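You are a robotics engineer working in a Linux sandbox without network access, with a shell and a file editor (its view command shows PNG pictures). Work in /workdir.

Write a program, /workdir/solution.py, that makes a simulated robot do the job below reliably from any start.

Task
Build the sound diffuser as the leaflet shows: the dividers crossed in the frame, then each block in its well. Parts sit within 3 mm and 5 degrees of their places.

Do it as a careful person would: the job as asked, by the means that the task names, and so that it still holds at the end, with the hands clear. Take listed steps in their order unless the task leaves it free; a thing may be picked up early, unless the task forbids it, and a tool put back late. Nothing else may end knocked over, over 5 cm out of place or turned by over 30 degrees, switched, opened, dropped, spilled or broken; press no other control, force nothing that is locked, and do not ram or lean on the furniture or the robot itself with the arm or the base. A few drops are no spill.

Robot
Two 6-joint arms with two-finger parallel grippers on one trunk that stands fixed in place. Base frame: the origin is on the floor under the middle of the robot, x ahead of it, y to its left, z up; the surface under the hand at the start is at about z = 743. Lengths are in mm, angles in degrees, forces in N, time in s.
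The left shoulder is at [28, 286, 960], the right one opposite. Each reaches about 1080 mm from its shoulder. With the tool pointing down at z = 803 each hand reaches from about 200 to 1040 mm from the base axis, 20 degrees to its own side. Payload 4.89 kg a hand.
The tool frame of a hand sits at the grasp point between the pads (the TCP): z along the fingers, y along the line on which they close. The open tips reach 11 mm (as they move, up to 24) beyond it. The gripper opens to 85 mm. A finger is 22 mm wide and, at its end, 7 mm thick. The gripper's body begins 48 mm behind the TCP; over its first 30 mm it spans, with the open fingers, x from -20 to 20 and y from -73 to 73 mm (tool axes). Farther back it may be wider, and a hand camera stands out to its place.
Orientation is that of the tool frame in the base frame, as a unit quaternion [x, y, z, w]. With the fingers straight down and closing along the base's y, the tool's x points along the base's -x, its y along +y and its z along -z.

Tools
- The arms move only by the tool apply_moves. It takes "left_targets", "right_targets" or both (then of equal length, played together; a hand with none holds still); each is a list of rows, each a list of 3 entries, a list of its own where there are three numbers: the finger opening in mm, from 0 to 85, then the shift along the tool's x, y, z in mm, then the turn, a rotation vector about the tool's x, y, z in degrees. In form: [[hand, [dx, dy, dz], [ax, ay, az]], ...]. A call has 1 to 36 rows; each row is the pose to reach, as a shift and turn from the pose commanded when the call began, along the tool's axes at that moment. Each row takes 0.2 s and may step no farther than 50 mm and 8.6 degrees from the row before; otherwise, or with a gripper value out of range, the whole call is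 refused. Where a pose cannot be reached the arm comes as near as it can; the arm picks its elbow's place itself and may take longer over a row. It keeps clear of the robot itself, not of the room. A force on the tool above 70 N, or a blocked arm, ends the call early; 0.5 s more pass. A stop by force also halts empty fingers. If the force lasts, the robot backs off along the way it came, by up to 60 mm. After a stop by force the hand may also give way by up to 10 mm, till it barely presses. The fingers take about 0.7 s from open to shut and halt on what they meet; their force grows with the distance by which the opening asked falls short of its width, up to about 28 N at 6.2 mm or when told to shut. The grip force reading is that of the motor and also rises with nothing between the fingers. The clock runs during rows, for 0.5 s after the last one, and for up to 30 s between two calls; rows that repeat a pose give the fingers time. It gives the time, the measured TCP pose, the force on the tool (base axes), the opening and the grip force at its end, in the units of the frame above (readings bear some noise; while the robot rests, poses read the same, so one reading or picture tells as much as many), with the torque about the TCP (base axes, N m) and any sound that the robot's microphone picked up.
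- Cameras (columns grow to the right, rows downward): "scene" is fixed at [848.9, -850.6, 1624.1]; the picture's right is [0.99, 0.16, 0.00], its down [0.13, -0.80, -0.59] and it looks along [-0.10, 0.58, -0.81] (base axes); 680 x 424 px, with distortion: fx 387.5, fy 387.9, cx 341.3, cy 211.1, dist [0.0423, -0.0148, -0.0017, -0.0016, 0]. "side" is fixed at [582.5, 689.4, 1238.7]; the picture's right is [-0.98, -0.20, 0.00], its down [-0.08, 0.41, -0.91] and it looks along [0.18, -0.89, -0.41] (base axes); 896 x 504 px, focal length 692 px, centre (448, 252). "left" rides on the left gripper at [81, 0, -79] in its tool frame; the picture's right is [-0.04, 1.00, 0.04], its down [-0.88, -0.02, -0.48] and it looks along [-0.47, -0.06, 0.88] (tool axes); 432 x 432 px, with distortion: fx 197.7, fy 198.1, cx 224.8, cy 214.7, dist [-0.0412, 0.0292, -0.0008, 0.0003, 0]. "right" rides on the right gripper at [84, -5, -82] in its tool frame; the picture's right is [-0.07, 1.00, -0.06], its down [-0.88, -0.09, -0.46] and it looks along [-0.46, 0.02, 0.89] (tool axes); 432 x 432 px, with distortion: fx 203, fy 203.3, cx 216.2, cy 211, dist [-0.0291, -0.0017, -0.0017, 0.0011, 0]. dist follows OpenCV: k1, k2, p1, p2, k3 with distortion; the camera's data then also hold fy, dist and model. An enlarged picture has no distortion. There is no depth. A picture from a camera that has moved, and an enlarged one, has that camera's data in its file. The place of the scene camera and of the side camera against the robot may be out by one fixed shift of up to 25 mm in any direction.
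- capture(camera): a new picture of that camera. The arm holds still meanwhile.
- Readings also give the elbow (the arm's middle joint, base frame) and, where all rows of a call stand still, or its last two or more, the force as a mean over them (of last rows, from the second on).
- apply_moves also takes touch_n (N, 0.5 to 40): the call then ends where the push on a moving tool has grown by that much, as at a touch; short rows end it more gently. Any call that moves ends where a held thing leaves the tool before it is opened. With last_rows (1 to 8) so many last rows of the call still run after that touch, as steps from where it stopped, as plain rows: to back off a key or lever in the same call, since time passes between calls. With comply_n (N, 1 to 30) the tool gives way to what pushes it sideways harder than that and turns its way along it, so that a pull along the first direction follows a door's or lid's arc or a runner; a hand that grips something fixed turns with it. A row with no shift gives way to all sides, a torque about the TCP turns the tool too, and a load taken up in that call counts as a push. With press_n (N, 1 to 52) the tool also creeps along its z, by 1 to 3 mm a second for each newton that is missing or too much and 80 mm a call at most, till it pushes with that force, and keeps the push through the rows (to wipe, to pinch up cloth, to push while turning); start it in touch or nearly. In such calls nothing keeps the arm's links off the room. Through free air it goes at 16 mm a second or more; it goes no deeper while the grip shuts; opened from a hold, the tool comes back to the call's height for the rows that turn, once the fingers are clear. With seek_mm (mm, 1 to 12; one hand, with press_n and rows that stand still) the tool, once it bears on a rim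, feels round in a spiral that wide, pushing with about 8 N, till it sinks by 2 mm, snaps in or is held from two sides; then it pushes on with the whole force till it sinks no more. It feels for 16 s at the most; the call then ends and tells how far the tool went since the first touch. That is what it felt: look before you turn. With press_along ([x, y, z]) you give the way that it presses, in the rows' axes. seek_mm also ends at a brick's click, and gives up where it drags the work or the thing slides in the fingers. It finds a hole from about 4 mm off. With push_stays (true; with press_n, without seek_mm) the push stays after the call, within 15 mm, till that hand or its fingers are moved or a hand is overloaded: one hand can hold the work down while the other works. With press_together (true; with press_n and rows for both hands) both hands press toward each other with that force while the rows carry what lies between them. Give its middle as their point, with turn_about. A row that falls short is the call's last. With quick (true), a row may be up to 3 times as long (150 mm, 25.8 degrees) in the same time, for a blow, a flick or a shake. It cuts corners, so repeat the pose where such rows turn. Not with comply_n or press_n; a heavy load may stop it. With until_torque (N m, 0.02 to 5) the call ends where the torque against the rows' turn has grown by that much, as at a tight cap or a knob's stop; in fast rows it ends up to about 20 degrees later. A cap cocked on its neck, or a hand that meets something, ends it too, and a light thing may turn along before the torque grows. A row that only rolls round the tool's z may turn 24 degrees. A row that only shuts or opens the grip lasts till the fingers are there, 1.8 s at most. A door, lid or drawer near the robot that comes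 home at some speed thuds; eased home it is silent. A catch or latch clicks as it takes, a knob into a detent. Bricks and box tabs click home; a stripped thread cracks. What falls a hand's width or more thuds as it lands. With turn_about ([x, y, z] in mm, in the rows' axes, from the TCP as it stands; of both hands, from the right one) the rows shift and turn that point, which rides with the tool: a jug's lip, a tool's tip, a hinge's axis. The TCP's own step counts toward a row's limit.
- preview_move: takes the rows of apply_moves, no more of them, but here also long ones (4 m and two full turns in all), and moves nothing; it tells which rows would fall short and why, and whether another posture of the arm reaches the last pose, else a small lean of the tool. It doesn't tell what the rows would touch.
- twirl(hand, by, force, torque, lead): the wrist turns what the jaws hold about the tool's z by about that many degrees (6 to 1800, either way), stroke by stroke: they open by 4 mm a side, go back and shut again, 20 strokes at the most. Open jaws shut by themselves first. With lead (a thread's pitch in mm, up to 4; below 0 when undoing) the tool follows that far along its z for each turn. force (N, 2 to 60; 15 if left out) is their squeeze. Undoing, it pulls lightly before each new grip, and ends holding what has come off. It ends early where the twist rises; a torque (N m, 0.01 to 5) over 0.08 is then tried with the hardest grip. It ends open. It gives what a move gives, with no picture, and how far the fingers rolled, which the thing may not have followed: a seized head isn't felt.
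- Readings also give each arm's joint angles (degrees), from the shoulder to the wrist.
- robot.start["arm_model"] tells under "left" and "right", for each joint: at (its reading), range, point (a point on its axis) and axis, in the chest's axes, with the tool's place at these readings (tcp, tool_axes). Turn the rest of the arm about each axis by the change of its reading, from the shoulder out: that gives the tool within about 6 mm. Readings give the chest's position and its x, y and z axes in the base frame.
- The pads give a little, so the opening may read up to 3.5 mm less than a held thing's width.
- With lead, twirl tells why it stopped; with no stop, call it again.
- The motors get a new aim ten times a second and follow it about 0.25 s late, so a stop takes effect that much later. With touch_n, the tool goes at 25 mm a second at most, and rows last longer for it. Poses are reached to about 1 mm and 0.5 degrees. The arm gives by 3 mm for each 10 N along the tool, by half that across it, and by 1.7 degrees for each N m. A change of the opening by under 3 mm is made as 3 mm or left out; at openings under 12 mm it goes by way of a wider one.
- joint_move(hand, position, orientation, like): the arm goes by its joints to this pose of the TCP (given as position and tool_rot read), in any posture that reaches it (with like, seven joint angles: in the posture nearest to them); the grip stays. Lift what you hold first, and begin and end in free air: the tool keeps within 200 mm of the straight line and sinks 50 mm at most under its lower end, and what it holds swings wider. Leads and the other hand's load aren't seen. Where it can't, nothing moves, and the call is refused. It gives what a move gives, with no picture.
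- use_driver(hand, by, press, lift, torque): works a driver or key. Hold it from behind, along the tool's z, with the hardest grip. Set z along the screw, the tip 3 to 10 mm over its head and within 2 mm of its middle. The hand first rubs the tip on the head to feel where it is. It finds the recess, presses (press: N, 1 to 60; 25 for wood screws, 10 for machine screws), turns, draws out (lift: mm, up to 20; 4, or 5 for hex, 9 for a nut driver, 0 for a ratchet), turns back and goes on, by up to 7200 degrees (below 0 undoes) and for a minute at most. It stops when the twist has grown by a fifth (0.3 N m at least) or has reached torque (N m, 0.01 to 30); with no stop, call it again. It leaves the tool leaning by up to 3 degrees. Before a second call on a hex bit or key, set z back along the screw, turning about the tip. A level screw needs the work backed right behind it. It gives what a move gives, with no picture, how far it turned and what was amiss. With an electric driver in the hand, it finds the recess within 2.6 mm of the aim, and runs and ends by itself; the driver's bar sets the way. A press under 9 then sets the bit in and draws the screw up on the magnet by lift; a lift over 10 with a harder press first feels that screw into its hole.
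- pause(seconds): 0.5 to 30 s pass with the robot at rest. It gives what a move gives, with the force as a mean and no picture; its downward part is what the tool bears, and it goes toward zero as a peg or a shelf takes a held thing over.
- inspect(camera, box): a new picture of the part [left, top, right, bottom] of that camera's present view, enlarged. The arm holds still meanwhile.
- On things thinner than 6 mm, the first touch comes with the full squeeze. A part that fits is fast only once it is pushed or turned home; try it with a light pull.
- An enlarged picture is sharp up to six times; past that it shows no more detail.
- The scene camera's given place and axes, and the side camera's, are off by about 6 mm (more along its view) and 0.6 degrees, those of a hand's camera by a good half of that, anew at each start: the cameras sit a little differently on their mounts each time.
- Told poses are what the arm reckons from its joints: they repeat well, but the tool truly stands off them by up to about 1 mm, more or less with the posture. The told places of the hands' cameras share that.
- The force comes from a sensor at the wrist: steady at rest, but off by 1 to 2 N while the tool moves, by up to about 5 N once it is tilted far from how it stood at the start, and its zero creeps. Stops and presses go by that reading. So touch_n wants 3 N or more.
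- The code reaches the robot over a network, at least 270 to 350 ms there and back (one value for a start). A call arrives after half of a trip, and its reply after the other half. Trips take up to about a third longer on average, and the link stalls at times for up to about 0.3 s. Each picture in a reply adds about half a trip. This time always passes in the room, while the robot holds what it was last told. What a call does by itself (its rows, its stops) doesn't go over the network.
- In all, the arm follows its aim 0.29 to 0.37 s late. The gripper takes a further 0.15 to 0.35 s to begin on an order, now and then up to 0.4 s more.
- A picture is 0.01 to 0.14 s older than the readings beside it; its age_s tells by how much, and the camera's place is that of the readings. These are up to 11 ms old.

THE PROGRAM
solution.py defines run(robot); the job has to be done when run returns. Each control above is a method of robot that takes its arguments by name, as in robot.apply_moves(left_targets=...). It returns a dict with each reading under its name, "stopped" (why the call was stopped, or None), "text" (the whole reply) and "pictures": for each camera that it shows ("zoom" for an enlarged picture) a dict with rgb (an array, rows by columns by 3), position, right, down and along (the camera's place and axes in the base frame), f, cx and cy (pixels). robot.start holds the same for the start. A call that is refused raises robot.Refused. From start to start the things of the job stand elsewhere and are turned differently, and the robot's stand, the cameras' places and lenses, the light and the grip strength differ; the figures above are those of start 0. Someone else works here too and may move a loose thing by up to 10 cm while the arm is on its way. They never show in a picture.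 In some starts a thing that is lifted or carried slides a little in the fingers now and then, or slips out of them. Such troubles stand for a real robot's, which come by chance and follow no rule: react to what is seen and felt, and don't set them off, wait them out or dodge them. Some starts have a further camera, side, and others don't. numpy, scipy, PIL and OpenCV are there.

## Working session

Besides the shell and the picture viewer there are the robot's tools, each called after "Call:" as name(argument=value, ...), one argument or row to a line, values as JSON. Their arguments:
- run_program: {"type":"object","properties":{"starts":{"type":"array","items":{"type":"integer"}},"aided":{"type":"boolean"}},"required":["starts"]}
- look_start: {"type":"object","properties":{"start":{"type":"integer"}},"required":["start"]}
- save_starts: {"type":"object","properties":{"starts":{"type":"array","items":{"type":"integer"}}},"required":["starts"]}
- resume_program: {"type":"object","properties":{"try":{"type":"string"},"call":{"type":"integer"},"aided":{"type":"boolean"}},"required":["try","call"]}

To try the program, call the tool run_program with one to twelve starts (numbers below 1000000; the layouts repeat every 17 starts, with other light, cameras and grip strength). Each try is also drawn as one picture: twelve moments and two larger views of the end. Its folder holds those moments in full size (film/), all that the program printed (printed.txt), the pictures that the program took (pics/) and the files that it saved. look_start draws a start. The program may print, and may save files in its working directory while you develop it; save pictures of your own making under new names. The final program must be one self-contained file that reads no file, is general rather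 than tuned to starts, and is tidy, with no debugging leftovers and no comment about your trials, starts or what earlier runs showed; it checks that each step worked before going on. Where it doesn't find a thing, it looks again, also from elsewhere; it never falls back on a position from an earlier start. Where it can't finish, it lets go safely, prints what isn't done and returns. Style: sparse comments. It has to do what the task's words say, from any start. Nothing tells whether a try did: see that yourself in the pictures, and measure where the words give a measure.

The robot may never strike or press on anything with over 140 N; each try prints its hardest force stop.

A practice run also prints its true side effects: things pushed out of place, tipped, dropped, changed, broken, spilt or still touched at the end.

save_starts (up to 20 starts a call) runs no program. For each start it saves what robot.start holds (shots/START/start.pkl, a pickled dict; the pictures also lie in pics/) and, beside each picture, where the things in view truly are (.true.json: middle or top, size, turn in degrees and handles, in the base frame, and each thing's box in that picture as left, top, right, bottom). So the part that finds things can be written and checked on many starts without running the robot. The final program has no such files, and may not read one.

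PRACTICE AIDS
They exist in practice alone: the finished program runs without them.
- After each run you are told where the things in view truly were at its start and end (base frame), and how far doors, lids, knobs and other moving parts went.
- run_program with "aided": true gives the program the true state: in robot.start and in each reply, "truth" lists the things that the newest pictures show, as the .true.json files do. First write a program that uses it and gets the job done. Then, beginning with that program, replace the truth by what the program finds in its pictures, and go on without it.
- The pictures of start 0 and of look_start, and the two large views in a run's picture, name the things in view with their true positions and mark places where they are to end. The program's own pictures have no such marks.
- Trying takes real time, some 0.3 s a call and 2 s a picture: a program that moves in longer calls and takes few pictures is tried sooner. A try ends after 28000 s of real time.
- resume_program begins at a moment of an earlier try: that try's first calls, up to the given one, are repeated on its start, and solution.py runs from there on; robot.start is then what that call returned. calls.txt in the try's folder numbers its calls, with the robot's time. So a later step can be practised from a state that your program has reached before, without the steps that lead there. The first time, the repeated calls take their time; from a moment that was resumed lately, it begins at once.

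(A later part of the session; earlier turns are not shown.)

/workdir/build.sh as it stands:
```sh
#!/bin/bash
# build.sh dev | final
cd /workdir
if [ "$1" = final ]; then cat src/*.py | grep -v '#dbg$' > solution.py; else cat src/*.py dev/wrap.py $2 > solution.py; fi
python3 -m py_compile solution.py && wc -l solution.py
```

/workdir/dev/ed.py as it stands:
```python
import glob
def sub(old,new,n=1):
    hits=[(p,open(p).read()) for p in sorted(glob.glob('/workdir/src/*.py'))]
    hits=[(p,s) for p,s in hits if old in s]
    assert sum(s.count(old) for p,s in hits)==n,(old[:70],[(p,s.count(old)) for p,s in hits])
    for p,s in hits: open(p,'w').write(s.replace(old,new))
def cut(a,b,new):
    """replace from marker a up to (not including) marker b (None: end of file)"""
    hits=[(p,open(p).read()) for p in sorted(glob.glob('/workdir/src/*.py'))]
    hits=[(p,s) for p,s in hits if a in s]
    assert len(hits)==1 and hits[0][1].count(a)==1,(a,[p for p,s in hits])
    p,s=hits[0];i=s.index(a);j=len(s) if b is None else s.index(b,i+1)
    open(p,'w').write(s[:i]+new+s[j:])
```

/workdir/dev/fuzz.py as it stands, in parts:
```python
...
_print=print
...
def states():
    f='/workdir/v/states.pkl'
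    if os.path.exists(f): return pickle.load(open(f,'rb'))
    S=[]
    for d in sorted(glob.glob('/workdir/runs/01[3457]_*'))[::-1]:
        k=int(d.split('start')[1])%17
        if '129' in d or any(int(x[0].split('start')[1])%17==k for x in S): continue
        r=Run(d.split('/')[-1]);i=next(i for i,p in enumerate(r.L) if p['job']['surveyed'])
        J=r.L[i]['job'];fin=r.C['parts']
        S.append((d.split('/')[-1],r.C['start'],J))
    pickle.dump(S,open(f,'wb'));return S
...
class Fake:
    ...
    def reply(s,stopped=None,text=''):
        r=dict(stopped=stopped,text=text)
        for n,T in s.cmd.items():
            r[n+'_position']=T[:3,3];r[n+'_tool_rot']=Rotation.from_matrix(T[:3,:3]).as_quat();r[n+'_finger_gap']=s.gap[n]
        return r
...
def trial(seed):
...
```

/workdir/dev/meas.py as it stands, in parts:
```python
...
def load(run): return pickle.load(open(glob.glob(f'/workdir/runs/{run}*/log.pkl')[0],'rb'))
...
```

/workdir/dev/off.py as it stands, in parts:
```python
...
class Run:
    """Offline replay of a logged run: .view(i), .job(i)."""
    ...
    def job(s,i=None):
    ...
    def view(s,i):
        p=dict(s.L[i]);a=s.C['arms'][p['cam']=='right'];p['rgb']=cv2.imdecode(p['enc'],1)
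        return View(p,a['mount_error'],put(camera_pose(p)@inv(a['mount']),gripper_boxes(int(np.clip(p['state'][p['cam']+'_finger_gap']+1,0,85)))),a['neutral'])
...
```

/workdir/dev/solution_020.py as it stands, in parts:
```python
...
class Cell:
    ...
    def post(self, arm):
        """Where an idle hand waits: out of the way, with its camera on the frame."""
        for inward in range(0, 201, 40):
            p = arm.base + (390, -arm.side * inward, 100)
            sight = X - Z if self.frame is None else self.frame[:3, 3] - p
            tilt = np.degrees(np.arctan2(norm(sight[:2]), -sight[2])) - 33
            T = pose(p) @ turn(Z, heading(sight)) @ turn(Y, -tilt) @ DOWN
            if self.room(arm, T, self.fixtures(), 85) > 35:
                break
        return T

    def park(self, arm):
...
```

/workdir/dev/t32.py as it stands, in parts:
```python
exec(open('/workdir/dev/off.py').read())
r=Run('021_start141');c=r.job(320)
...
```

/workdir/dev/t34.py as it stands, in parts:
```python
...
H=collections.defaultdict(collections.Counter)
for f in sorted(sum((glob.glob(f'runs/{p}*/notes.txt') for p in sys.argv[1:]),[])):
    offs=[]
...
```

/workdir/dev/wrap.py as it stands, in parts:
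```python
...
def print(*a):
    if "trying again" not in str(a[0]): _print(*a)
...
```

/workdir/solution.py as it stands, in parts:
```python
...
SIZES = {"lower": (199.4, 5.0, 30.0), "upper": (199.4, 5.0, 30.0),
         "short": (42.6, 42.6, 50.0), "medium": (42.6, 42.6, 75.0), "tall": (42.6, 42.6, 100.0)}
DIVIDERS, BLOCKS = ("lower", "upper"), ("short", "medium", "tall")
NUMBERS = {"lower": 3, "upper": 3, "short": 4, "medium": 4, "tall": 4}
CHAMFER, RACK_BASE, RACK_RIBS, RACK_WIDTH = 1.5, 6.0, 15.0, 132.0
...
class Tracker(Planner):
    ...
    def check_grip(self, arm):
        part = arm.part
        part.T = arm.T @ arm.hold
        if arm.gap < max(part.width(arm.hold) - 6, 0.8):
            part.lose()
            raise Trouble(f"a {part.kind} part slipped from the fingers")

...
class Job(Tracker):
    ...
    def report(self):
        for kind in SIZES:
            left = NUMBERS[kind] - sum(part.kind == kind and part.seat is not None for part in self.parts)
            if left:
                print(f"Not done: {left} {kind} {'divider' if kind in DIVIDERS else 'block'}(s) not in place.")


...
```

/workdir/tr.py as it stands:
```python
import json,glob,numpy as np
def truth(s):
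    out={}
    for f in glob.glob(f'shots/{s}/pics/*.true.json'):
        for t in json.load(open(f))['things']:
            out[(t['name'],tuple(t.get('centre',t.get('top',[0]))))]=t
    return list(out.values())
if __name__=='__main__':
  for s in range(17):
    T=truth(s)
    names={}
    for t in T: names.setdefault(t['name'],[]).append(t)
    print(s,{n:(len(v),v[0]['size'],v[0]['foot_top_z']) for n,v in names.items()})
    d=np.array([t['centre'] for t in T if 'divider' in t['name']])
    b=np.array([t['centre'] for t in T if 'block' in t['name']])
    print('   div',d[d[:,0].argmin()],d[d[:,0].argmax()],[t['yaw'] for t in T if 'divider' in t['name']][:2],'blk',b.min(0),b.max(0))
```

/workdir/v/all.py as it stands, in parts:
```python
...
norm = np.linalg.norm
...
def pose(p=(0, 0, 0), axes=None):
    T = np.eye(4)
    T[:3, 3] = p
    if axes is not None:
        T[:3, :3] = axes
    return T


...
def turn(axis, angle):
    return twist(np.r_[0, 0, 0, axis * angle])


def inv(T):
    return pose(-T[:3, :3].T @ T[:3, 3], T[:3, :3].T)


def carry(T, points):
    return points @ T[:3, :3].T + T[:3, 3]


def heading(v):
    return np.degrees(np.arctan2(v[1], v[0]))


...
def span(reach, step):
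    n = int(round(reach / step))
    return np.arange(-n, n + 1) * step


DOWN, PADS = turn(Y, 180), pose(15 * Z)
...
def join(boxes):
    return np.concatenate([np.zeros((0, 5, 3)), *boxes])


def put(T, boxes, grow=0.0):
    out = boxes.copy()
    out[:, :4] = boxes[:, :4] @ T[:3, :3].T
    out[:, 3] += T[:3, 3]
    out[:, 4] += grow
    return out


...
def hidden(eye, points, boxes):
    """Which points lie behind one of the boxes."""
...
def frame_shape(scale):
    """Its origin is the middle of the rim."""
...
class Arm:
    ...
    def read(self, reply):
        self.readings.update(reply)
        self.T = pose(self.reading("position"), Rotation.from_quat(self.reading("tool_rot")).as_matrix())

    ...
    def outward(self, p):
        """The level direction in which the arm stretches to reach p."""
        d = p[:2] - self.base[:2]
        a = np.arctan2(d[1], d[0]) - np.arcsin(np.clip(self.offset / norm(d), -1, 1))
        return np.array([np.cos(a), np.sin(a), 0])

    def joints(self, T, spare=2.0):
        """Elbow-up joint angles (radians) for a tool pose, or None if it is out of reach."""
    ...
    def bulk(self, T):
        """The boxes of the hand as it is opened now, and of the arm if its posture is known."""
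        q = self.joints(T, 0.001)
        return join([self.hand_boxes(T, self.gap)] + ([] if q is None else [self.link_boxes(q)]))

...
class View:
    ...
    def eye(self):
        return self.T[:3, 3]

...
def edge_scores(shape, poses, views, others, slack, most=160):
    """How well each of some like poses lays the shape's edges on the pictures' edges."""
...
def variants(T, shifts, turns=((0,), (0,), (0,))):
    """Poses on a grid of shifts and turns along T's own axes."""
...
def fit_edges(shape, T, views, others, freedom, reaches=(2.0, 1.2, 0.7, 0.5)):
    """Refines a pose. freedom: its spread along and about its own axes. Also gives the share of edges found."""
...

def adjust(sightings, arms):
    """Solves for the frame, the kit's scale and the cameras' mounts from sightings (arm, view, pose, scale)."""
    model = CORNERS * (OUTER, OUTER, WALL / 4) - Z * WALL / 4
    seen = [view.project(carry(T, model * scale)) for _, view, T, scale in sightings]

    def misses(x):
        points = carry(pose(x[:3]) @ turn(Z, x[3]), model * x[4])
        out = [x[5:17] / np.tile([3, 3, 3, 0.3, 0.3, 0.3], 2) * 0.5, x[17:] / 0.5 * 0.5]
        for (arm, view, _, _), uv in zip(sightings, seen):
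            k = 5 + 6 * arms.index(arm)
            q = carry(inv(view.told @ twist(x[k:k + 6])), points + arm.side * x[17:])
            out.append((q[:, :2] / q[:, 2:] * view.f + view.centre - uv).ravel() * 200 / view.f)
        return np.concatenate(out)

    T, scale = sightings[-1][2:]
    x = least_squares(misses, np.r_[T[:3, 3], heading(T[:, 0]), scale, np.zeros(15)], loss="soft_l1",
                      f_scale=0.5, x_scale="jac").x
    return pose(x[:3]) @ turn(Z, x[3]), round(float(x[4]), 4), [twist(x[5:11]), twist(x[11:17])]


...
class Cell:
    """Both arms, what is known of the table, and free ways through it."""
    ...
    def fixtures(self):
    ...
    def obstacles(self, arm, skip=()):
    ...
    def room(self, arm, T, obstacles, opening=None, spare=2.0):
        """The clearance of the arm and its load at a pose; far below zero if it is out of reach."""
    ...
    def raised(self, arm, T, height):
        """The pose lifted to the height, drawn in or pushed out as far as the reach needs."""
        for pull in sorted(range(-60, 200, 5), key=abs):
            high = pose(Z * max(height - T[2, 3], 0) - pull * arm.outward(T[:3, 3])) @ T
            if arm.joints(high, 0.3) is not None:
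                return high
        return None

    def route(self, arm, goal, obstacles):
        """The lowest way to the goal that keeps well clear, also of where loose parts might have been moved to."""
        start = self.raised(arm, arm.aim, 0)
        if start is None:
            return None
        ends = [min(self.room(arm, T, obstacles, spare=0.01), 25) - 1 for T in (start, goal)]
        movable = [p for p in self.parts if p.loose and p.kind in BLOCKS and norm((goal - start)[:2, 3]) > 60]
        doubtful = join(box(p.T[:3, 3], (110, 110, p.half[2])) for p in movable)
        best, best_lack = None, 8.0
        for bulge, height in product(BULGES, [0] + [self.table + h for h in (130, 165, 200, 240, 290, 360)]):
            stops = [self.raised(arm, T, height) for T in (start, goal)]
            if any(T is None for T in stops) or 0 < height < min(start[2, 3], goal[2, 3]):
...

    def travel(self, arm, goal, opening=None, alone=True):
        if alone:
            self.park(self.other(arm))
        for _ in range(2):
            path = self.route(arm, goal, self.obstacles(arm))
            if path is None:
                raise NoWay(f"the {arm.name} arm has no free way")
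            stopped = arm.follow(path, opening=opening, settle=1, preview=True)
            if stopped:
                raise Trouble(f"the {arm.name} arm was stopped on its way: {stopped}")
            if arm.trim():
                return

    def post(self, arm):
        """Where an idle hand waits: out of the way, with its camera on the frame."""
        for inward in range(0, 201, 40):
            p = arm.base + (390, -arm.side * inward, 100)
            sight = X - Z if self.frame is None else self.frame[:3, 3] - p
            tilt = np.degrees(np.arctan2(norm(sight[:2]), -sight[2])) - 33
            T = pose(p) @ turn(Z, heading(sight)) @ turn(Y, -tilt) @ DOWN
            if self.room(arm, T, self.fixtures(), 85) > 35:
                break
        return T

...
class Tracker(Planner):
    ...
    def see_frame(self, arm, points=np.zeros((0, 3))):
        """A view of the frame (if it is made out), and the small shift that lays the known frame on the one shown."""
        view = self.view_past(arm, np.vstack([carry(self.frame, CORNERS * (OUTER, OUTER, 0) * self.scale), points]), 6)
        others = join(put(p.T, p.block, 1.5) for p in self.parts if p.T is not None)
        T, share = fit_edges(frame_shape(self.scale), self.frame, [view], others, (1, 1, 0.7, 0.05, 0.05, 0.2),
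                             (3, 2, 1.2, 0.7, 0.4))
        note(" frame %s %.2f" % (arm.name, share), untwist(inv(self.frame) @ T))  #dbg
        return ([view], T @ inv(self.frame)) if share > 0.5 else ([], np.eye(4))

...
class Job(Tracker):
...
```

View /workdir/v/a.png

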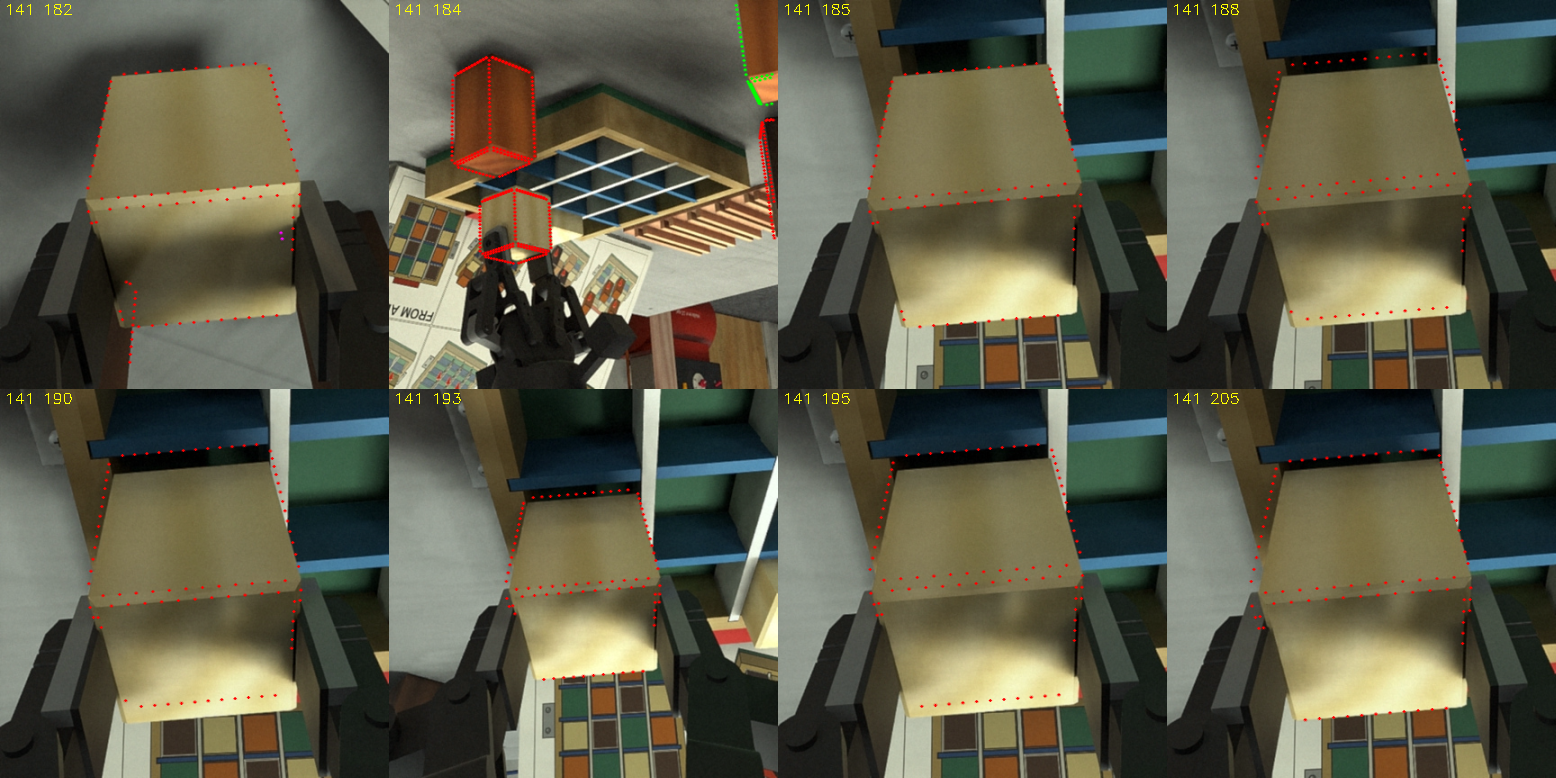

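```bash
cd /workdir && cat > dev/t35.py <<'EOF'
exec(open('/workdir/dev/off.py').read())
import re
tot=0;A=[]
for d in sorted(glob.glob('/workdir/runs/01[378]_*')+glob.glob('/workdir/runs/02[12]_*')):
    rows=[(int(m[1]),m[2],float(m[3])) for m in re.finditer(r' p(\d+)  frame (\w+) (\S+)',open(d+'/notes.txt').read())]
    A+=[r[2] for r in rows]
    bad=[r for r in rows if r[2]<0.8]
    if not bad: continue
    r=Run(d.split('/')[-1]);out=[]
    for i,n,s in bad[::len(bad)//3+1]:
        c=r.job(i);v=r.view(i);o=c.arms[n=='left']
        v.fingers=join([v.fingers,put(np.eye(4),o.bulk(o.T),2.5)])
        others=join(put(p.T,p.block,1.5) for p in c.parts if p.T is not None);sh=frame_shape(c.scale);fr=(1,1,.7,.05,.05,.2)
        a=fit_edges(sh,c.frame,[v],others,fr,(3,2,1.2,.7,.4))
        b=fit_edges(sh,c.frame,[v],others,fr,(1.2,.7,.4))
        P=variants(c.frame,[span(2,1)]*3);e=fit_edges(sh,P[edge_scores(sh,P,[v],others,0.5).argmax()],[v],others,fr,(1.2,.7,.4))
        out.append('%.2f/%.2f/%.2f'%(a[1],b[1],e[1]))
    print(d[14:],len(bad),'of',len(rows),*out)
print(np.histogram(A,[0,.5,.6,.7,.8,.9,1.01])[0])
EOF
cd dev && python3 t35.py; grep -v "hold\|frame\|off\|down\|shut\|lifted" ../v/fuzz/333.txt | head -12 | cut -c1-170
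```

```text
013_start103 1 of 137 0.77/0.79/0.79
013_start107 40 of 143 0.26/0.26/0.88 0.17/0.17/0.96 0.17/0.13/0.89
013_start108 1 of 133 0.79/0.79/0.79
013_start111 1 of 144 0.77/0.77/0.73
013_start115 8 of 142 0.81/0.80/0.86 0.79/0.79/0.84 0.77/0.77/0.76
013_start117 18 of 144 0.80/0.80/0.82 0.77/0.77/0.77 0.76/0.45/0.78
017_start123 1 of 138 0.79/0.79/0.79
017_start124 13 of 133 0.35/0.19/0.91 0.50/0.18/0.94 0.46/0.38/0.94
018_start124 4 of 142 0.96/0.20/0.96 0.47/0.09/0.96
018_start129 49 of 141 0.77/0.31/0.78 0.67/0.37/0.67 0.68/0.49/0.66
021_start141 73 of 150 0.35/0.24/0.87 0.34/0.29/0.94 0.33/0.30/0.88
022_start107 61 of 146 0.27/0.26/0.88 0.31/0.14/0.92 0.36/0.13/0.86
022_start141 108 of 193 0.25/0.18/0.89 0.54/0.12/0.94 0.58/0.07/0.88
[ 238   54   22   64  342 4459]
TROUBLE the left arm has no free way
TROUBLE the left arm has no free way
pick lower left [890.38 108.96 763.8 ] share 0.90 moved [0. 0. 0. 0. 0. 0.] lean 0 cost 24.0
TROUBLE the left arm has no free way
TROUBLE the left arm has no free way
TROUBLE the left arm has no free way
TROUBLE the left arm has no free way
pick lower left [929.99  98.64 763.14] share 0.90 moved [0. 0. 0. 0. 0. 0.] lean -3 cost 50.0
 face 35 0.90 [ 0. -0.  0.  0.  0.  0.]
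 taker sees 0.90 [0. 0. 0. 0. 0. 0.]
 taken None 5.34 [0. 0. 0.] [ 0.  0.  0.  0. -0.  0.]
TROUBLE the left arm has no free way
```

```bash
cd /workdir && python3 - <<'EOF'
exec(open('dev/ed.py').read())
sub('''        T, share = fit_edges(frame_shape(self.scale), self.frame, [view], others, (1, 1, 0.7, 0.05, 0.05, 0.2),
                             (3, 2, 1.2, 0.7, 0.4))
''','''        T, share = refit_frame(view, self.frame, self.scale, others)
''',1)
sub('''        return ([view], T @ inv(self.frame)) if share > 0.5 else''','''        return ([view], T @ inv(self.frame)) if share > 0.6 else''',1)
sub('''def adjust(sightings, arms):
''','''def refit_frame(view, T, scale, others):
    """Like fit_frame, for a frame that is known to a few millimetres and may be partly hidden."""
    shape, freedom = frame_shape(scale), (1, 1, 0.7, 0.05, 0.05, 0.2)
    near = fit_edges(shape, T, [view], others, freedom, (3, 2, 1.2, 0.7, 0.4))
    if near[1] > 0.85:
        return near
    poses = variants(T, [span(4.5, 1.5)] * 3)
    rough = poses[edge_scores(shape, poses, [view], others, 0.6).argmax()]
    far = fit_edges(shape, rough, [view], others, freedom, (1.5, 0.7, 0.4))
    return far if far[1] > near[1] + 0.05 else near


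def adjust(sightings, arms):
''',1)
EOF
sed -i "s/^        b=fit_edges.*/        b=refit_frame(v,c.frame,c.scale,others)/" dev/t35.py; cd dev; python3 t35.py | grep "107\|124\|141\|129"; cd ..; cat > dev/t36.py <<'EOF'
import sys
sys.argv=['x','[]','calm','shuffle']
exec(open('/workdir/dev/fuzz.py').read())
_route=Cell.route;n=[0]
def route(self,arm,goal,ob):
    p=_route(self,arm,goal,ob)
    if p is None:
        q0,q1=arm.joints(arm.aim,.01),arm.joints(goal,.01)
        _print([f.name for f in traceback.extract_stack()[-4:-1]],arm.name,np.degrees(q0),None if q1 is None else np.degrees(q1),self.room(arm,arm.aim,ob,spare=.01),self.room(arm,goal,ob,spare=.01),arm.aim[:3,3],goal[:3,3])
        n[0]+=1
        if n[0]>5: raise SystemExit
    return p
Cell.route=route
trial(333)
EOF
OMP_NUM_THREADS=1 python3 dev/t36.py
```

```text
013_start107 40 of 143 0.26/0.89/0.88 0.17/0.97/0.96 0.17/0.89/0.89
017_start124 13 of 133 0.35/0.89/0.91 0.50/0.88/0.94 0.46/0.94/0.94
018_start124 4 of 142 0.96/0.96/0.96 0.47/0.95/0.96
018_start129 49 of 141 0.77/0.77/0.78 0.67/0.67/0.67 0.68/0.74/0.66
021_start141 73 of 150 0.35/0.85/0.87 0.34/0.97/0.94 0.33/0.96/0.88
022_start107 61 of 146 0.27/0.86/0.88 0.31/0.93/0.92 0.36/0.89/0.86
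022_start141 108 of 193 0.25/0.88/0.89 0.54/0.96/0.94 0.58/0.96/0.88
['travel', 'park', 'travel'] left [  44.78  -25.38  126.56    7.25  -35.55 -102.34] None 40.0 -999.0 [ 450.1  420.  1059.9] [ 450.1  220.  1059.9]
['travel', 'park', 'travel'] left [  44.78  -25.38  126.56    7.25  -35.55 -102.34] None 40.0 -999.0 [ 450.1  420.  1059.9] [ 450.1  220.  1059.9]
['travel', 'park', 'travel'] left [-19.19  74.4   20.93  -2.62 -29.9  -84.75] None 22.40067466658057 -999.0 [ 835.07 -119.32  832.69] [ 450.1  220.  1059.9]
['travel', 'park', 'travel'] left [-19.19  75.99   5.14  -2.62 -29.9  -84.75] None 40.0 -999.0 [ 835.07 -119.32  918.32] [ 450.1  220.  1059.9]
['travel', 'park', 'travel'] left [-19.19  75.99   5.14  -2.62 -29.9  -84.75] None 40.0 -999.0 [ 835.07 -119.32  918.32] [ 450.1  220.  1059.9]
['travel', 'park', 'travel'] left [-19.19  75.99   5.14  -2.62 -29.9  -84.75] None 40.0 -999.0 [ 835.07 -119.32  918.32] [ 450.1  220.  1059.9]
```

```bash
cd /workdir && sed -n '/^def trial/,/t0=/p' dev/fuzz.py | cut -c1-260; cat > dev/t37.py <<'EOF'
exec(open('/workdir/dev/off.py').read())
S=pickle.load(open('/workdir/v/states.pkl','rb'))
for name,start,J in S:
    class R: pass
    R.start=start;c=Job(R)
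    for k in('frame','scale','leaflet','rack','plan','surveyed'): setattr(c,k,J[k])
    F,L,K=c.frame,c.leaflet,c.rack;bad=0;n=0
    for x,y,a in product((740,790,840,890),range(-260,261,65),(-16,0,16)):
        M=pose((x,y,F[2,3]))@turn(Z,a)@inv(F);c.frame,c.leaflet,c.rack=M@F,put(M,L),put(M,K)
        for arm in c.arms: n+=1;bad+=c.room(arm,c.post(arm),c.fixtures(),85)<20
    print(name,c.arms[0].base,F[:2,3],bad,n)
EOF
python3 dev/t37.py 2>&1 | tail -20 || true
```

```text
def trial(seed):
    global R
    S=states();name,start,J=S[seed%len(S)];NOTES.clear();all_grasps.cache_clear()
    R=Fake(start,np.random.default_rng(seed));c=R.job=J2(R);R.home={};R.moves=0;R.fate='no';R.grasp=None
    for k in('frame','scale','leaflet','rack','plan','surveyed'): setattr(c,k,J[k])
    if len(c.rack)==1:
        B=c.rack[0];F=pose(B[3]-Z*B[4,2],B[:3].T);h=B[4,0]-15
        c.rack=put(F,join(slab((-h-r,h+r),np.array([-.5,.5])*RACK_WIDTH*c.scale,(0,z*c.scale)) for r,z in((27,RACK_BASE),(10,RACK_RIBS))))
    for a,d in zip(c.arms,J['arms']):
        a.mount,a.mount_error=d['mount'],d['mount_error'];R.cmd[a.name]=a.aim=c.post(a);R.gap[a.name]=85
    for a in c.arms: a.read(R.reply())
    for k,T,seat,h in J['parts']:
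        p=Part(k,T,c.scale);c.parts.append(p);R.true[p]=T
    if 'shuffle' in sys.argv:
        rng=R.rng;M=pose(c.frame[:3,3]+[*rng.uniform(-15,15,2),0])@turn(Z,rng.uniform(-3,3))@pose(-c.frame[:3,3])
        c.frame=M@c.frame;c.leaflet=put(M,c.leaflet);c.rack=put(M,c.rack)
        for p in c.parts: R.true[p]=p.T=M@p.T
        for p in c.parts:
            for _ in range(30*(p.kind in BLOCKS)):
                T=pose([*rng.uniform(-12,12,2),0])@p.T@turn(Z,rng.uniform(0,90))
                if clearance(put(T,p.block),R.solid([p])[1:])>min(20,clearance(p.boxes,R.solid([p])[1:])): R.true[p]=p.T=T;break
    t0=time.time()
017_start130 [ 60.1 420.1 960. ] [ 814.25 -191.36] 21 216
017_start128 [ 60.  420.  959.9] [ 783.96 -226.46] 20 216
017_start127 [ 59.9 420.1 960.1] [842.97  92.89] 20 216
017_start126 [ 59.9 420.  960. ] [783.14 150.97] 9 216
017_start125 [ 60.1 419.8 960. ] [825.12  43.24] 21 216
017_start124 [ 59.9 419.9 960.1] [781.96 212.74] 20 216
017_start123 [ 59.9 420.  959.9] [801.79 -21.53] 20 216
017_start122 [ 60.  419.8 959.9] [ 768.84 -220.45] 20 216
017_start121 [ 59.9 420.  960.2] [ 827.14 -117.63] 20 216
017_start120 [ 59.9 420.1 960. ] [824.98  47.69] 15 216
017_start119 [ 60.1 420.  959.9] [ 864.22 -176.51] 20 216
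015_start16 [ 60.1 420.1 960.1] [820.28 -27.45] 20 216
015_start15 [ 60.  419.9 959.9] [833.32  53.77] 9 216
015_start13 [ 60.1 420.1 960. ] [846.8 167. ] 9 216
014_start14 [ 60.  420.  960.1] [809.38  72.16] 9 216
014_start12 [ 60.1 419.8 960.1] [839.55  32.81] 20 216
014_start10 [ 59.9 420.1 960. ] [820.18  10.01] 20 216
```

```bash
cd /workdir && python3 - <<'EOF'
exec(open('dev/ed.py').read())
sub('''        for inward in range(0, 201, 40):
            p = arm.base + (390, -arm.side * inward, 100)
''','''        for ahead, inward in product((390, 420, 450, 480), range(0, 201, 40)):
            p = arm.base + (ahead, -arm.side * inward, 100)
''',1)
s=open('dev/fuzz.py').read()
s=s.replace("        c.frame=M@c.frame;c.leaflet","""        if 'wide' in sys.argv:
            while True:
                M=pose((rng.uniform(760,870),rng.uniform(-240,240),c.frame[2,3]))@turn(Z,rng.uniform(-15,15))@inv(c.frame)
                if all(min(norm(((M@p.T)[:3,3]-a.base)[:2]) for a in c.arms)<1045 and (M@p.T)[0,3]>430 for p in c.parts): break
        c.frame=M@c.frame;c.leaflet""").replace("    t0=time.time()\n","""    for a in c.arms: R.cmd[a.name]=a.aim=c.post(a)
    for a in c.arms: a.read(R.reply())
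    t0=time.time()
""")
open('dev/fuzz.py','w').write(s)
EOF
python3 dev/t37.py | awk '{printf "%s ", $(NF-1)}'; echo
(OMP_NUM_THREADS=1 timeout 540 python3 dev/fuzz.py "range(400,450)" calm shuffle wide > /tmp/f4.txt 2>&1 &) ; sleep 3; OMP_NUM_THREADS=1 timeout 537 python3 dev/fuzz.py "range(450,500)" calm shuffle wide > /tmp/f5.txt 2>&1; grep -c " OK " /tmp/f4.txt /tmp/f5.txt; grep -hv " OK " /tmp/f4.txt /tmp/f5.txt; grep -h "{\|OUT" /tmp/f4.txt /tmp/f5.txt | cut -c1-170
```

```text
9 8 8 8 9 8 8 8 8 8 8 8 8 8 8 8 8 
/tmp/f4.txt:28
/tmp/f5.txt:30
402 015_start16 OK drops 0 aside 0 drag 0 clear 0 ho 0 {'arm has no free way': 16}   49s
```

```bash
cd /workdir && cat > dev/t37.py <<'EOF'
exec(open('/workdir/dev/off.py').read())
S=pickle.load(open('/workdir/v/states.pkl','rb'))
for name,start,J in S[:1]:
    class R: pass
    R.start=start;c=Job(R)
    for k in('frame','scale','leaflet','rack','plan','surveyed'): setattr(c,k,J[k])
    F,L,K=c.frame,c.leaflet,c.rack
    for x,y,a in product((740,790,840,890),range(-260,261,65),(-16,0,16)):
        M=pose((x,y,F[2,3]))@turn(Z,a)@inv(F);c.frame,c.leaflet,c.rack=M@F,put(M,L),put(M,K)
        for arm in c.arms:
            r=c.room(arm,c.post(arm),c.fixtures(),85)
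            if r<20: print(x,y,a,arm.name,round(r),round(c.room(arm,c.post(arm),c.fixtures()[:-2],85)))
print([(round(J['frame'][1,3]),round(heading(J['frame'][:,0]))) for _,_,J in S])
EOF
python3 dev/t37.py; sed -i "s/'shuffle'\]/'shuffle','wide']/; s/trial(333)/trial(402)/; s/n\[0\]>5/n[0]>2/" dev/t36.py; OMP_NUM_THREADS=1 python3 dev/t36.py
```

```text
740 130 -16 right -1 40
740 195 -16 right -75 40
740 260 -16 right -145 40
790 130 -16 right -8 40
790 195 -16 right -82 40
790 260 -16 right -127 40
840 195 -16 right -53 40
840 260 -16 right -70 40
890 260 -16 right -28 40
[(-191, -14), (-226, 4), (93, -6), (151, 7), (43, 13), (213, 12), (-22, -7), (-220, -14), (-118, -15), (48, -3), (-177, -15), (-27, -13), (54, 2), (167, -7), (72, 4), (33, -8), (10, 0)]
['pick', 'seize', 'travel'] right [ -3.2   -7.06 116.1  -13.57  22.47  57.73] [  9.73  18.44 108.15   0.    -0.    -0.33] -45.83508849102094 28.83063577054662 [ 540.1 -219.9 1060.1] [ 578.82 -194.99  887.65]
['pick', 'seize', 'travel'] right [ -3.2   -7.06 116.1  -13.57  22.47  57.73] [15.63 34.02 83.75  0.   -0.   -3.34] -45.83508849102094 40.0 [ 540.1 -219.9 1060.1] [ 683.42 -106.41  887.65]
['pick', 'seize', 'travel'] right [ -3.2   -7.06 116.1  -13.57  22.47  57.73] [  9.73  18.44 108.15   0.    -0.    89.67] -45.83508849102094 28.830635770546678 [ 540.1 -219.9 1060.1] [ 578.82 -194.99  887.65]
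```

```bash
cd /workdir && python3 - <<'EOF'
exec(open('dev/ed.py').read())
sub('''        for ahead, inward in product((390, 420, 450, 480), range(0, 201, 40)):
''','''        fixtures, best, most = self.fixtures(), None, -np.inf
        for inward, ahead in product(range(0, 321, 40), (390, 420, 450)):
''',1)
sub('''            if self.room(arm, T, self.fixtures(), 85) > 35:
                break
        return T
''','''            room = self.room(arm, T, fixtures, 85)
            if room > most:
                best, most = T, room
            if room > 35:
                break
        return best
''',1)
EOF
python3 dev/t37.py | head -9; cat > dev/t38.py <<'EOF'
exec(open('/workdir/dev/off.py').read())
import importlib.util
sp=importlib.util.spec_from_file_location('old','/workdir/dev/solution_020.py');old=importlib.util.module_from_spec(sp);sp.loader.exec_module(old)
for name,start,J in pickle.load(open('/workdir/v/states.pkl','rb')):
    class R: pass
    R.start=start;c,o=Job(R),old.Job(R)
    for k in('frame','scale','leaflet','rack','plan','surveyed'): setattr(c,k,J[k]);setattr(o,k,J[k])
    print([round(norm((c.post(a)-o.post(b))[:3,3])) for a,b in zip(c.arms,o.arms)],end='')
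EOF
python3 dev/t38.py; echo
(OMP_NUM_THREADS=1 timeout 520 python3 dev/fuzz.py "[402]+list(range(500,550))" calm shuffle wide > /tmp/f4.txt 2>&1 &) ; sleep 3; OMP_NUM_THREADS=1 timeout 517 python3 dev/fuzz.py "range(550,600)" shuffle wide > /tmp/f5.txt 2>&1; grep -c " OK " /tmp/f4.txt /tmp/f5.txt; grep -hv " OK " /tmp/f4.txt /tmp/f5.txt; grep -h "free way\|OUT" /tmp/f4.txt /tmp/f5.txt | cut -c1-170
```

```text
740 195 -16 right 15 40
740 260 -16 right -55 40
790 260 -16 right -27 40
840 260 -16 right 17 40
[(-191, -14), (-226, 4), (93, -6), (151, 7), (43, 13), (213, 12), (-22, -7), (-220, -14), (-118, -15), (48, -3), (-177, -15), (-27, -13), (54, 2), (167, -7), (72, 4), (33, -8), (10, 0)]
[0, 163][0, 124][163, 202][124, 0][202, 202][124, 0][202, 163][0, 85][0, 163][163, 202][0, 163][202, 163][163, 202][163, 163][163, 0][202, 202][202, 202]
/tmp/f4.txt:24
/tmp/f5.txt:18
503 017_start119 FAIL 17 drops 0 aside 0 drag 0 clear 0 ho 0 {'arm has no free way': 10}   50s ('short', [938.0, -211.0, 769.0], 902)
553 017_start120 FAIL 2 drops 2 aside 0 drag 0 clear 0 ho 1   ['OUT OF REACH shift hand_over'] 8s ('lower', [974.0, -78.0, 738.0], 976)
563 017_start127 FAIL 2 drops 4 aside 0 drag 0 clear 0 ho 0    6s ('medium', [700.0, -55.0, 781.0], 736) ('upper', [844.0, 144.0, 766.0], 831)
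503 017_start119 FAIL 17 drops 0 aside 0 drag 0 clear 0 ho 0 {'arm has no free way': 10}   50s ('short', [938.0, -211.0, 769.0], 902)
553 017_start120 FAIL 2 drops 2 aside 0 drag 0 clear 0 ho 1   ['OUT OF REACH shift hand_over'] 8s ('lower', [974.0, -78.0, 738.0], 976)
554 017_start119 OK drops 4 aside 1 drag 0 clear 0 ho 1 {'a short part does not go': 1}  ['OUT OF REACH insert deliver'] 38s
561 017_start130 OK drops 4 aside 1 drag 0 clear 0 ho 1   ['OUT OF REACH shift hand_over'] 39s
567 017_start123 OK drops 4 aside 0 drag 0 clear 0 ho 2   ['OUT OF REACH shift hand_over'] 23s
```

```bash
cd /workdir && python3 - <<'EOF'
exec(open('dev/ed.py').read())
sub('''        for inward, ahead in product(range(0, 321, 40), (390, 420, 450)):
''','''        for ahead, inward in (*product((390, 420, 450), range(0, 201, 40)), (390, 260), (390, 320)):
''',1)
EOF
python3 dev/t37.py | head -6 | cut -c1-60; python3 dev/t38.py; echo
(OMP_NUM_THREADS=1 timeout 400 python3 dev/fuzz.py "[402,503]+list(range(600,650))" calm shuffle wide > /tmp/f4.txt 2>&1 &) ; sleep 3; OMP_NUM_THREADS=1 python3 dev/fuzz.py "[333]" calm shuffle;  OMP_NUM_THREADS=1 timeout 370 python3 dev/fuzz.py "[553,563]+list(range(650,700))" shuffle wide > /tmp/f5.txt 2>&1; grep -c " OK " /tmp/f4.txt /tmp/f5.txt; grep -hv " OK " /tmp/f4.txt /tmp/f5.txt; grep -h "free way" /tmp/f4.txt /tmp/f5.txt | cut -c1-170; grep -h "DROP" v/fuzz/553.txt v/fuzz/563.txt
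```

```text
740 195 -16 right 15 40
740 260 -16 right -55 40
790 260 -16 right -27 40
840 260 -16 right 9 40
[(-191, -14), (-226, 4), (93, -6), (151, 7), (43, 13), (213,
[0, 0][0, 0][0, 0][0, 0][0, 0][0, 0][0, 0][0, 0][0, 0][0, 0][0, 0][0, 0][0, 0][0, 0][0, 0][0, 0][0, 0]
333 017_start119 OK drops 0 aside 1 drag 0 clear 0 ho 0    18s
/tmp/f4.txt:20
/tmp/f5.txt:14
609 014_start14 FAIL 17 drops 0 aside 0 drag 0 clear 0 ho 0 {'arm has no free way': 8}   49s ('medium', [902.0, -360.0, 769.0], 844)
553 017_start120 FAIL 2 drops 2 aside 0 drag 0 clear 0 ho 1   ['OUT OF REACH shift hand_over'] 7s ('lower', [974.0, -78.0, 738.0], 976)
563 017_start127 FAIL 2 drops 4 aside 0 drag 0 clear 0 ho 0    6s ('medium', [700.0, -55.0, 781.0], 736) ('upper', [844.0, 144.0, 766.0], 831)
609 014_start14 FAIL 17 drops 0 aside 0 drag 0 clear 0 ho 0 {'arm has no free way': 8}   49s ('medium', [902.0, -360.0, 769.0], 844)
DROP late lower [-193.62   -7.74    2.49] up 0.0
DROP late lower [148.58 -19.75   2.49] up 0.0
DROP late lower [  85.74 -154.15    2.39] up 0.0
DROP late lower [ 155.18 -177.77    2.39] up 0.0
DROP late lower [ 69.42 152.84   2.39] up 0.0
DROP early lower [ 64.03 150.92   2.39] up 0.0
```

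```bash
cd /workdir && sed -i "s/trial(402)/trial(609)/; s/n\[0\]>2/n[0]>3/" dev/t36.py; sed -i "s/^        n\[0\]+=1/        n[0]+=1;_print('  ',carry(inv(self.ground),self.current.T[:3,3]),[round(self.room(arm,between(arm.aim,goal,u),ob,spare=.01)) for u in np.linspace(0,1,8)],arm.gap,self.room(arm,goal,ob,50))/" dev/t36.py; OMP_NUM_THREADS=1 python3 dev/t36.py
```

```text
['pick', 'seize', 'travel'] right [ -2.82 -22.92 129.29 -19.23  20.56  45.2 ] [   1.52   67.02   23.2     7.84  -18.46 -113.5 ] 39.874369699236354 20.44930006222272 [ 450.  -220.  1060.1] [ 909.31 -340.14  883.56]
   [ 219.28 -471.87   35.33] [40, -12, 4, 19, 23, 20, 13, 20] 85.0 20.44930006222272
['pick', 'seize', 'travel'] right [ -2.82 -22.92 129.29 -19.23  20.56  45.2 ] [  1.52  67.02  23.2    7.84 -18.46  66.5 ] 39.874369699236354 20.44930006222266 [ 450.  -220.  1060.1] [ 909.31 -340.14  883.56]
   [ 219.28 -471.87   35.33] [40, -23, -18, -10, -7, -4, -1, 20] 85.0 20.44930006222266
['pick', 'seize', 'travel'] right [ -2.82 -22.92 129.29 -19.23  20.56  45.2 ] [   1.52   67.02   23.2     7.84  -18.46 -113.5 ] 39.874369699236354 20.44930006222272 [ 450.  -220.  1060.1] [ 909.31 -340.14  883.56]
   [ 219.28 -471.87   35.33] [40, -12, 4, 19, 23, 20, 13, 20] 85.0 20.44930006222272
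['pick', 'seize', 'travel'] right [ -2.82 -22.92 129.29 -19.23  20.56  45.2 ] [  1.52  67.02  23.2    7.84 -18.46  66.5 ] 39.874369699236354 20.44930006222266 [ 450.  -220.  1060.1] [ 909.31 -340.14  883.56]
   [ 219.28 -471.87   35.33] [40, -23, -18, -10, -7, -4, -1, 20] 85.0 20.44930006222266
```

```bash
cd /workdir && grep -n "route(" src/*.py dev/*.py | grep -v "solution_020\|t36\|t30" | cut -c1-120; python3 - <<'EOF'
exec(open('dev/ed.py').read())
sub('''    def route(self, arm, goal, obstacles):
''','''    def route(self, arm, start, goal, obstacles):
''',1)
sub('''        start = self.raised(arm, arm.aim, 0)
''','''        start = self.raised(arm, start, 0)
''',1)
sub('''    def travel(self, arm, goal, opening=None, alone=True):
''','''    def detour(self, arm, goal, obstacles):
        """A way to the goal that passes over the middle of the table, or None."""
        for spot in ((-120, 0, 260), (-30, 0, 220), (-220, 0, 340)) if self.surveyed else ():
            p = carry(self.ground, np.array(spot))
            stop = pose(p) @ turn(Z, heading(arm.outward(p))) @ DOWN
            there = self.room(arm, stop, obstacles) > 25 and self.route(arm, arm.aim, stop, obstacles)
            onward = there and self.route(arm, stop, goal, obstacles)
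            if onward:
                return there + onward
        return None

    def travel(self, arm, goal, opening=None, alone=True):
''',1)
sub('''        for _ in range(2):
            path = self.route(arm, goal, self.obstacles(arm))
''','''        obstacles = self.obstacles(arm)
        for _ in range(2):
            path = self.route(arm, arm.aim, goal, obstacles) or self.detour(arm, goal, obstacles)
''',1)
EOF
(OMP_NUM_THREADS=1 timeout 500 python3 dev/fuzz.py "[609]+list(range(620,650))" calm shuffle wide > /tmp/f4.txt 2>&1 &) ; sleep 3; OMP_NUM_THREADS=1 timeout 497 python3 dev/fuzz.py "list(range(700,750))" calm shuffle wide > /tmp/f5.txt 2>&1; grep -c " OK " /tmp/f4.txt /tmp/f5.txt; head -1 /tmp/f4.txt; grep -hv " OK " /tmp/f4.txt /tmp/f5.txt; grep -h "free way\|HIT" /tmp/f4.txt /tmp/f5.txt | cut -c1-170
```

```text
src/50_cell.py:74:    def route(self, arm, goal, obstacles):
src/50_cell.py:110:            path = self.route(arm, goal, self.obstacles(arm))
dev/t13.py:17:print(c.route(arm,high,O) is None)
dev/t13.py:19:print(c.route(arm,before,O) is None,[c.room(arm,between(high,before,u),O) for u in np.linspace(0,1,8)])
dev/t6.py:7:    t1=time.time();P=c.route(a,G,c.obstacles(a));print(s,P is not None and min(c.room(a,T,c.obstacles(a),spa
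/tmp/f4.txt:28
/tmp/f5.txt:25
609 014_start14 OK drops 0 aside 0 drag 0 clear 0 ho 0    31s
701 017_start125 OK drops 0 aside 2 drag 0 clear 0 ho 0 {'arm has no free way': 3}   33s
```

```bash
cd /workdir && python3 - <<'EOF'
import glob
for f in glob.glob('src/*.py'):
    s=open(f).read()
    s=s.replace('a {part.kind} part','the {NAMES[part.kind]}')
    s=s.replace('''{kind} {'divider' if kind in DIVIDERS else 'block'}(s)''','{NAMES[kind]}(s)')
    s=s.replace('''NUMBERS = {"lower"''','''NAMES = {kind: f"{kind} {'divider' if kind in DIVIDERS else 'block'}" for kind in SIZES}
NUMBERS = {"lower"''')
    open(f,'w').write(s)
EOF
./build.sh final; awk 'length>120' solution.py; grep -n "note(\|dbg\|COLS\|TRIMS\|JOB\|SC\b\|open(\|truth" solution.py; grep -n "NAMES" solution.py | cut -c1-130; python3 - <<'EOF'
import ast,re,builtins
s=open('solution.py').read();t=ast.parse(s)
defs={n.name for n in ast.walk(t) if isinstance(n,(ast.FunctionDef,ast.ClassDef))}
stores={n.id for n in ast.walk(t) if isinstance(n,ast.Name) and isinstance(n.ctx,ast.Store)}
imps={(a.asname or a.name) for n in ast.walk(t) if isinstance(n,(ast.Import,ast.ImportFrom)) for a in n.names}
args={n.arg for n in ast.walk(t) if isinstance(n,ast.arg)}|{n.name for n in ast.walk(t) if isinstance(n,ast.ExceptHandler)}
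loads={n.id for n in ast.walk(t) if isinstance(n,ast.Name) and isinstance(n.ctx,ast.Load)}
attrs={n.attr for n in ast.walk(t) if isinstance(n,ast.Attribute) and isinstance(n.ctx,ast.Load)}
print('unused',(defs|stores|imps)-loads-attrs);print('undefined',loads-defs-stores-imps-args-set(dir(builtins)))
print('blank runs',len(re.findall(r'\n{4,}',s)), 'missing blanks',re.findall(r'[^\n]\n{1,2}(?:def|class) \w+',s))
EOF
grep -n "#" solution.py | cut -c1-110
```

```text
2125 solution.py
20:NAMES = {kind: f"{kind} {'divider' if kind in DIVIDERS else 'block'}" for kind in SIZES}
1652:            raise Trouble(f"the {NAMES[part.kind]} slipped from the fingers")
1794:            raise Trouble(f"the {NAMES[part.kind]} is not where it was")
1799:            raise Trouble(f"there is no room to grasp the {NAMES[part.kind]}")
1810:            raise Trouble(f"the fingers did not close on the {NAMES[part.kind]}")
1859:                raise Trouble(f"the {NAMES[part.kind]} does not go into its place")
1913:                        raise Trouble(f"the {NAMES[part.kind]} does not sit in its place")
2114:                print(f"Not done: {left} {NAMES[kind]}(s) not in place.")
unused {'run', '_'}
undefined set()
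blank runs 0 missing blanks ['y\n\ndef unit', 's\n\nclass Shape', ')\ndef frame_shape', ')\ndef part_shape', 's\n\ndef tip_reach', ')\ndef gripper_boxes', 's\n\ndef camera_pose', 's\n\nclass Part', 's\n\nclass Grasp', ')\ndef all_grasps', 'k\n\nclass Tracker']
15:# Proportions of the kit; its scale is measured.
37:# ---------------------------------------------------------------- geometry
156:# ---------------------------------------------------------------- shapes
220:# ---------------------------------------------------------------- arms
432:# ---------------------------------------------------------------- pictures
672:# ---------------------------------------------------------------- finding things
1018:# ---------------------------------------------------------------- the work cell
1020:# Detours: how far the first two joints swing aside half way.
1192:    # ------------------------------------------------------------ survey
1349:# ---------------------------------------------------------------- grasps
1642:# ---------------------------------------------------------------- keeping track
1771:# ---------------------------------------------------------------- the job
```

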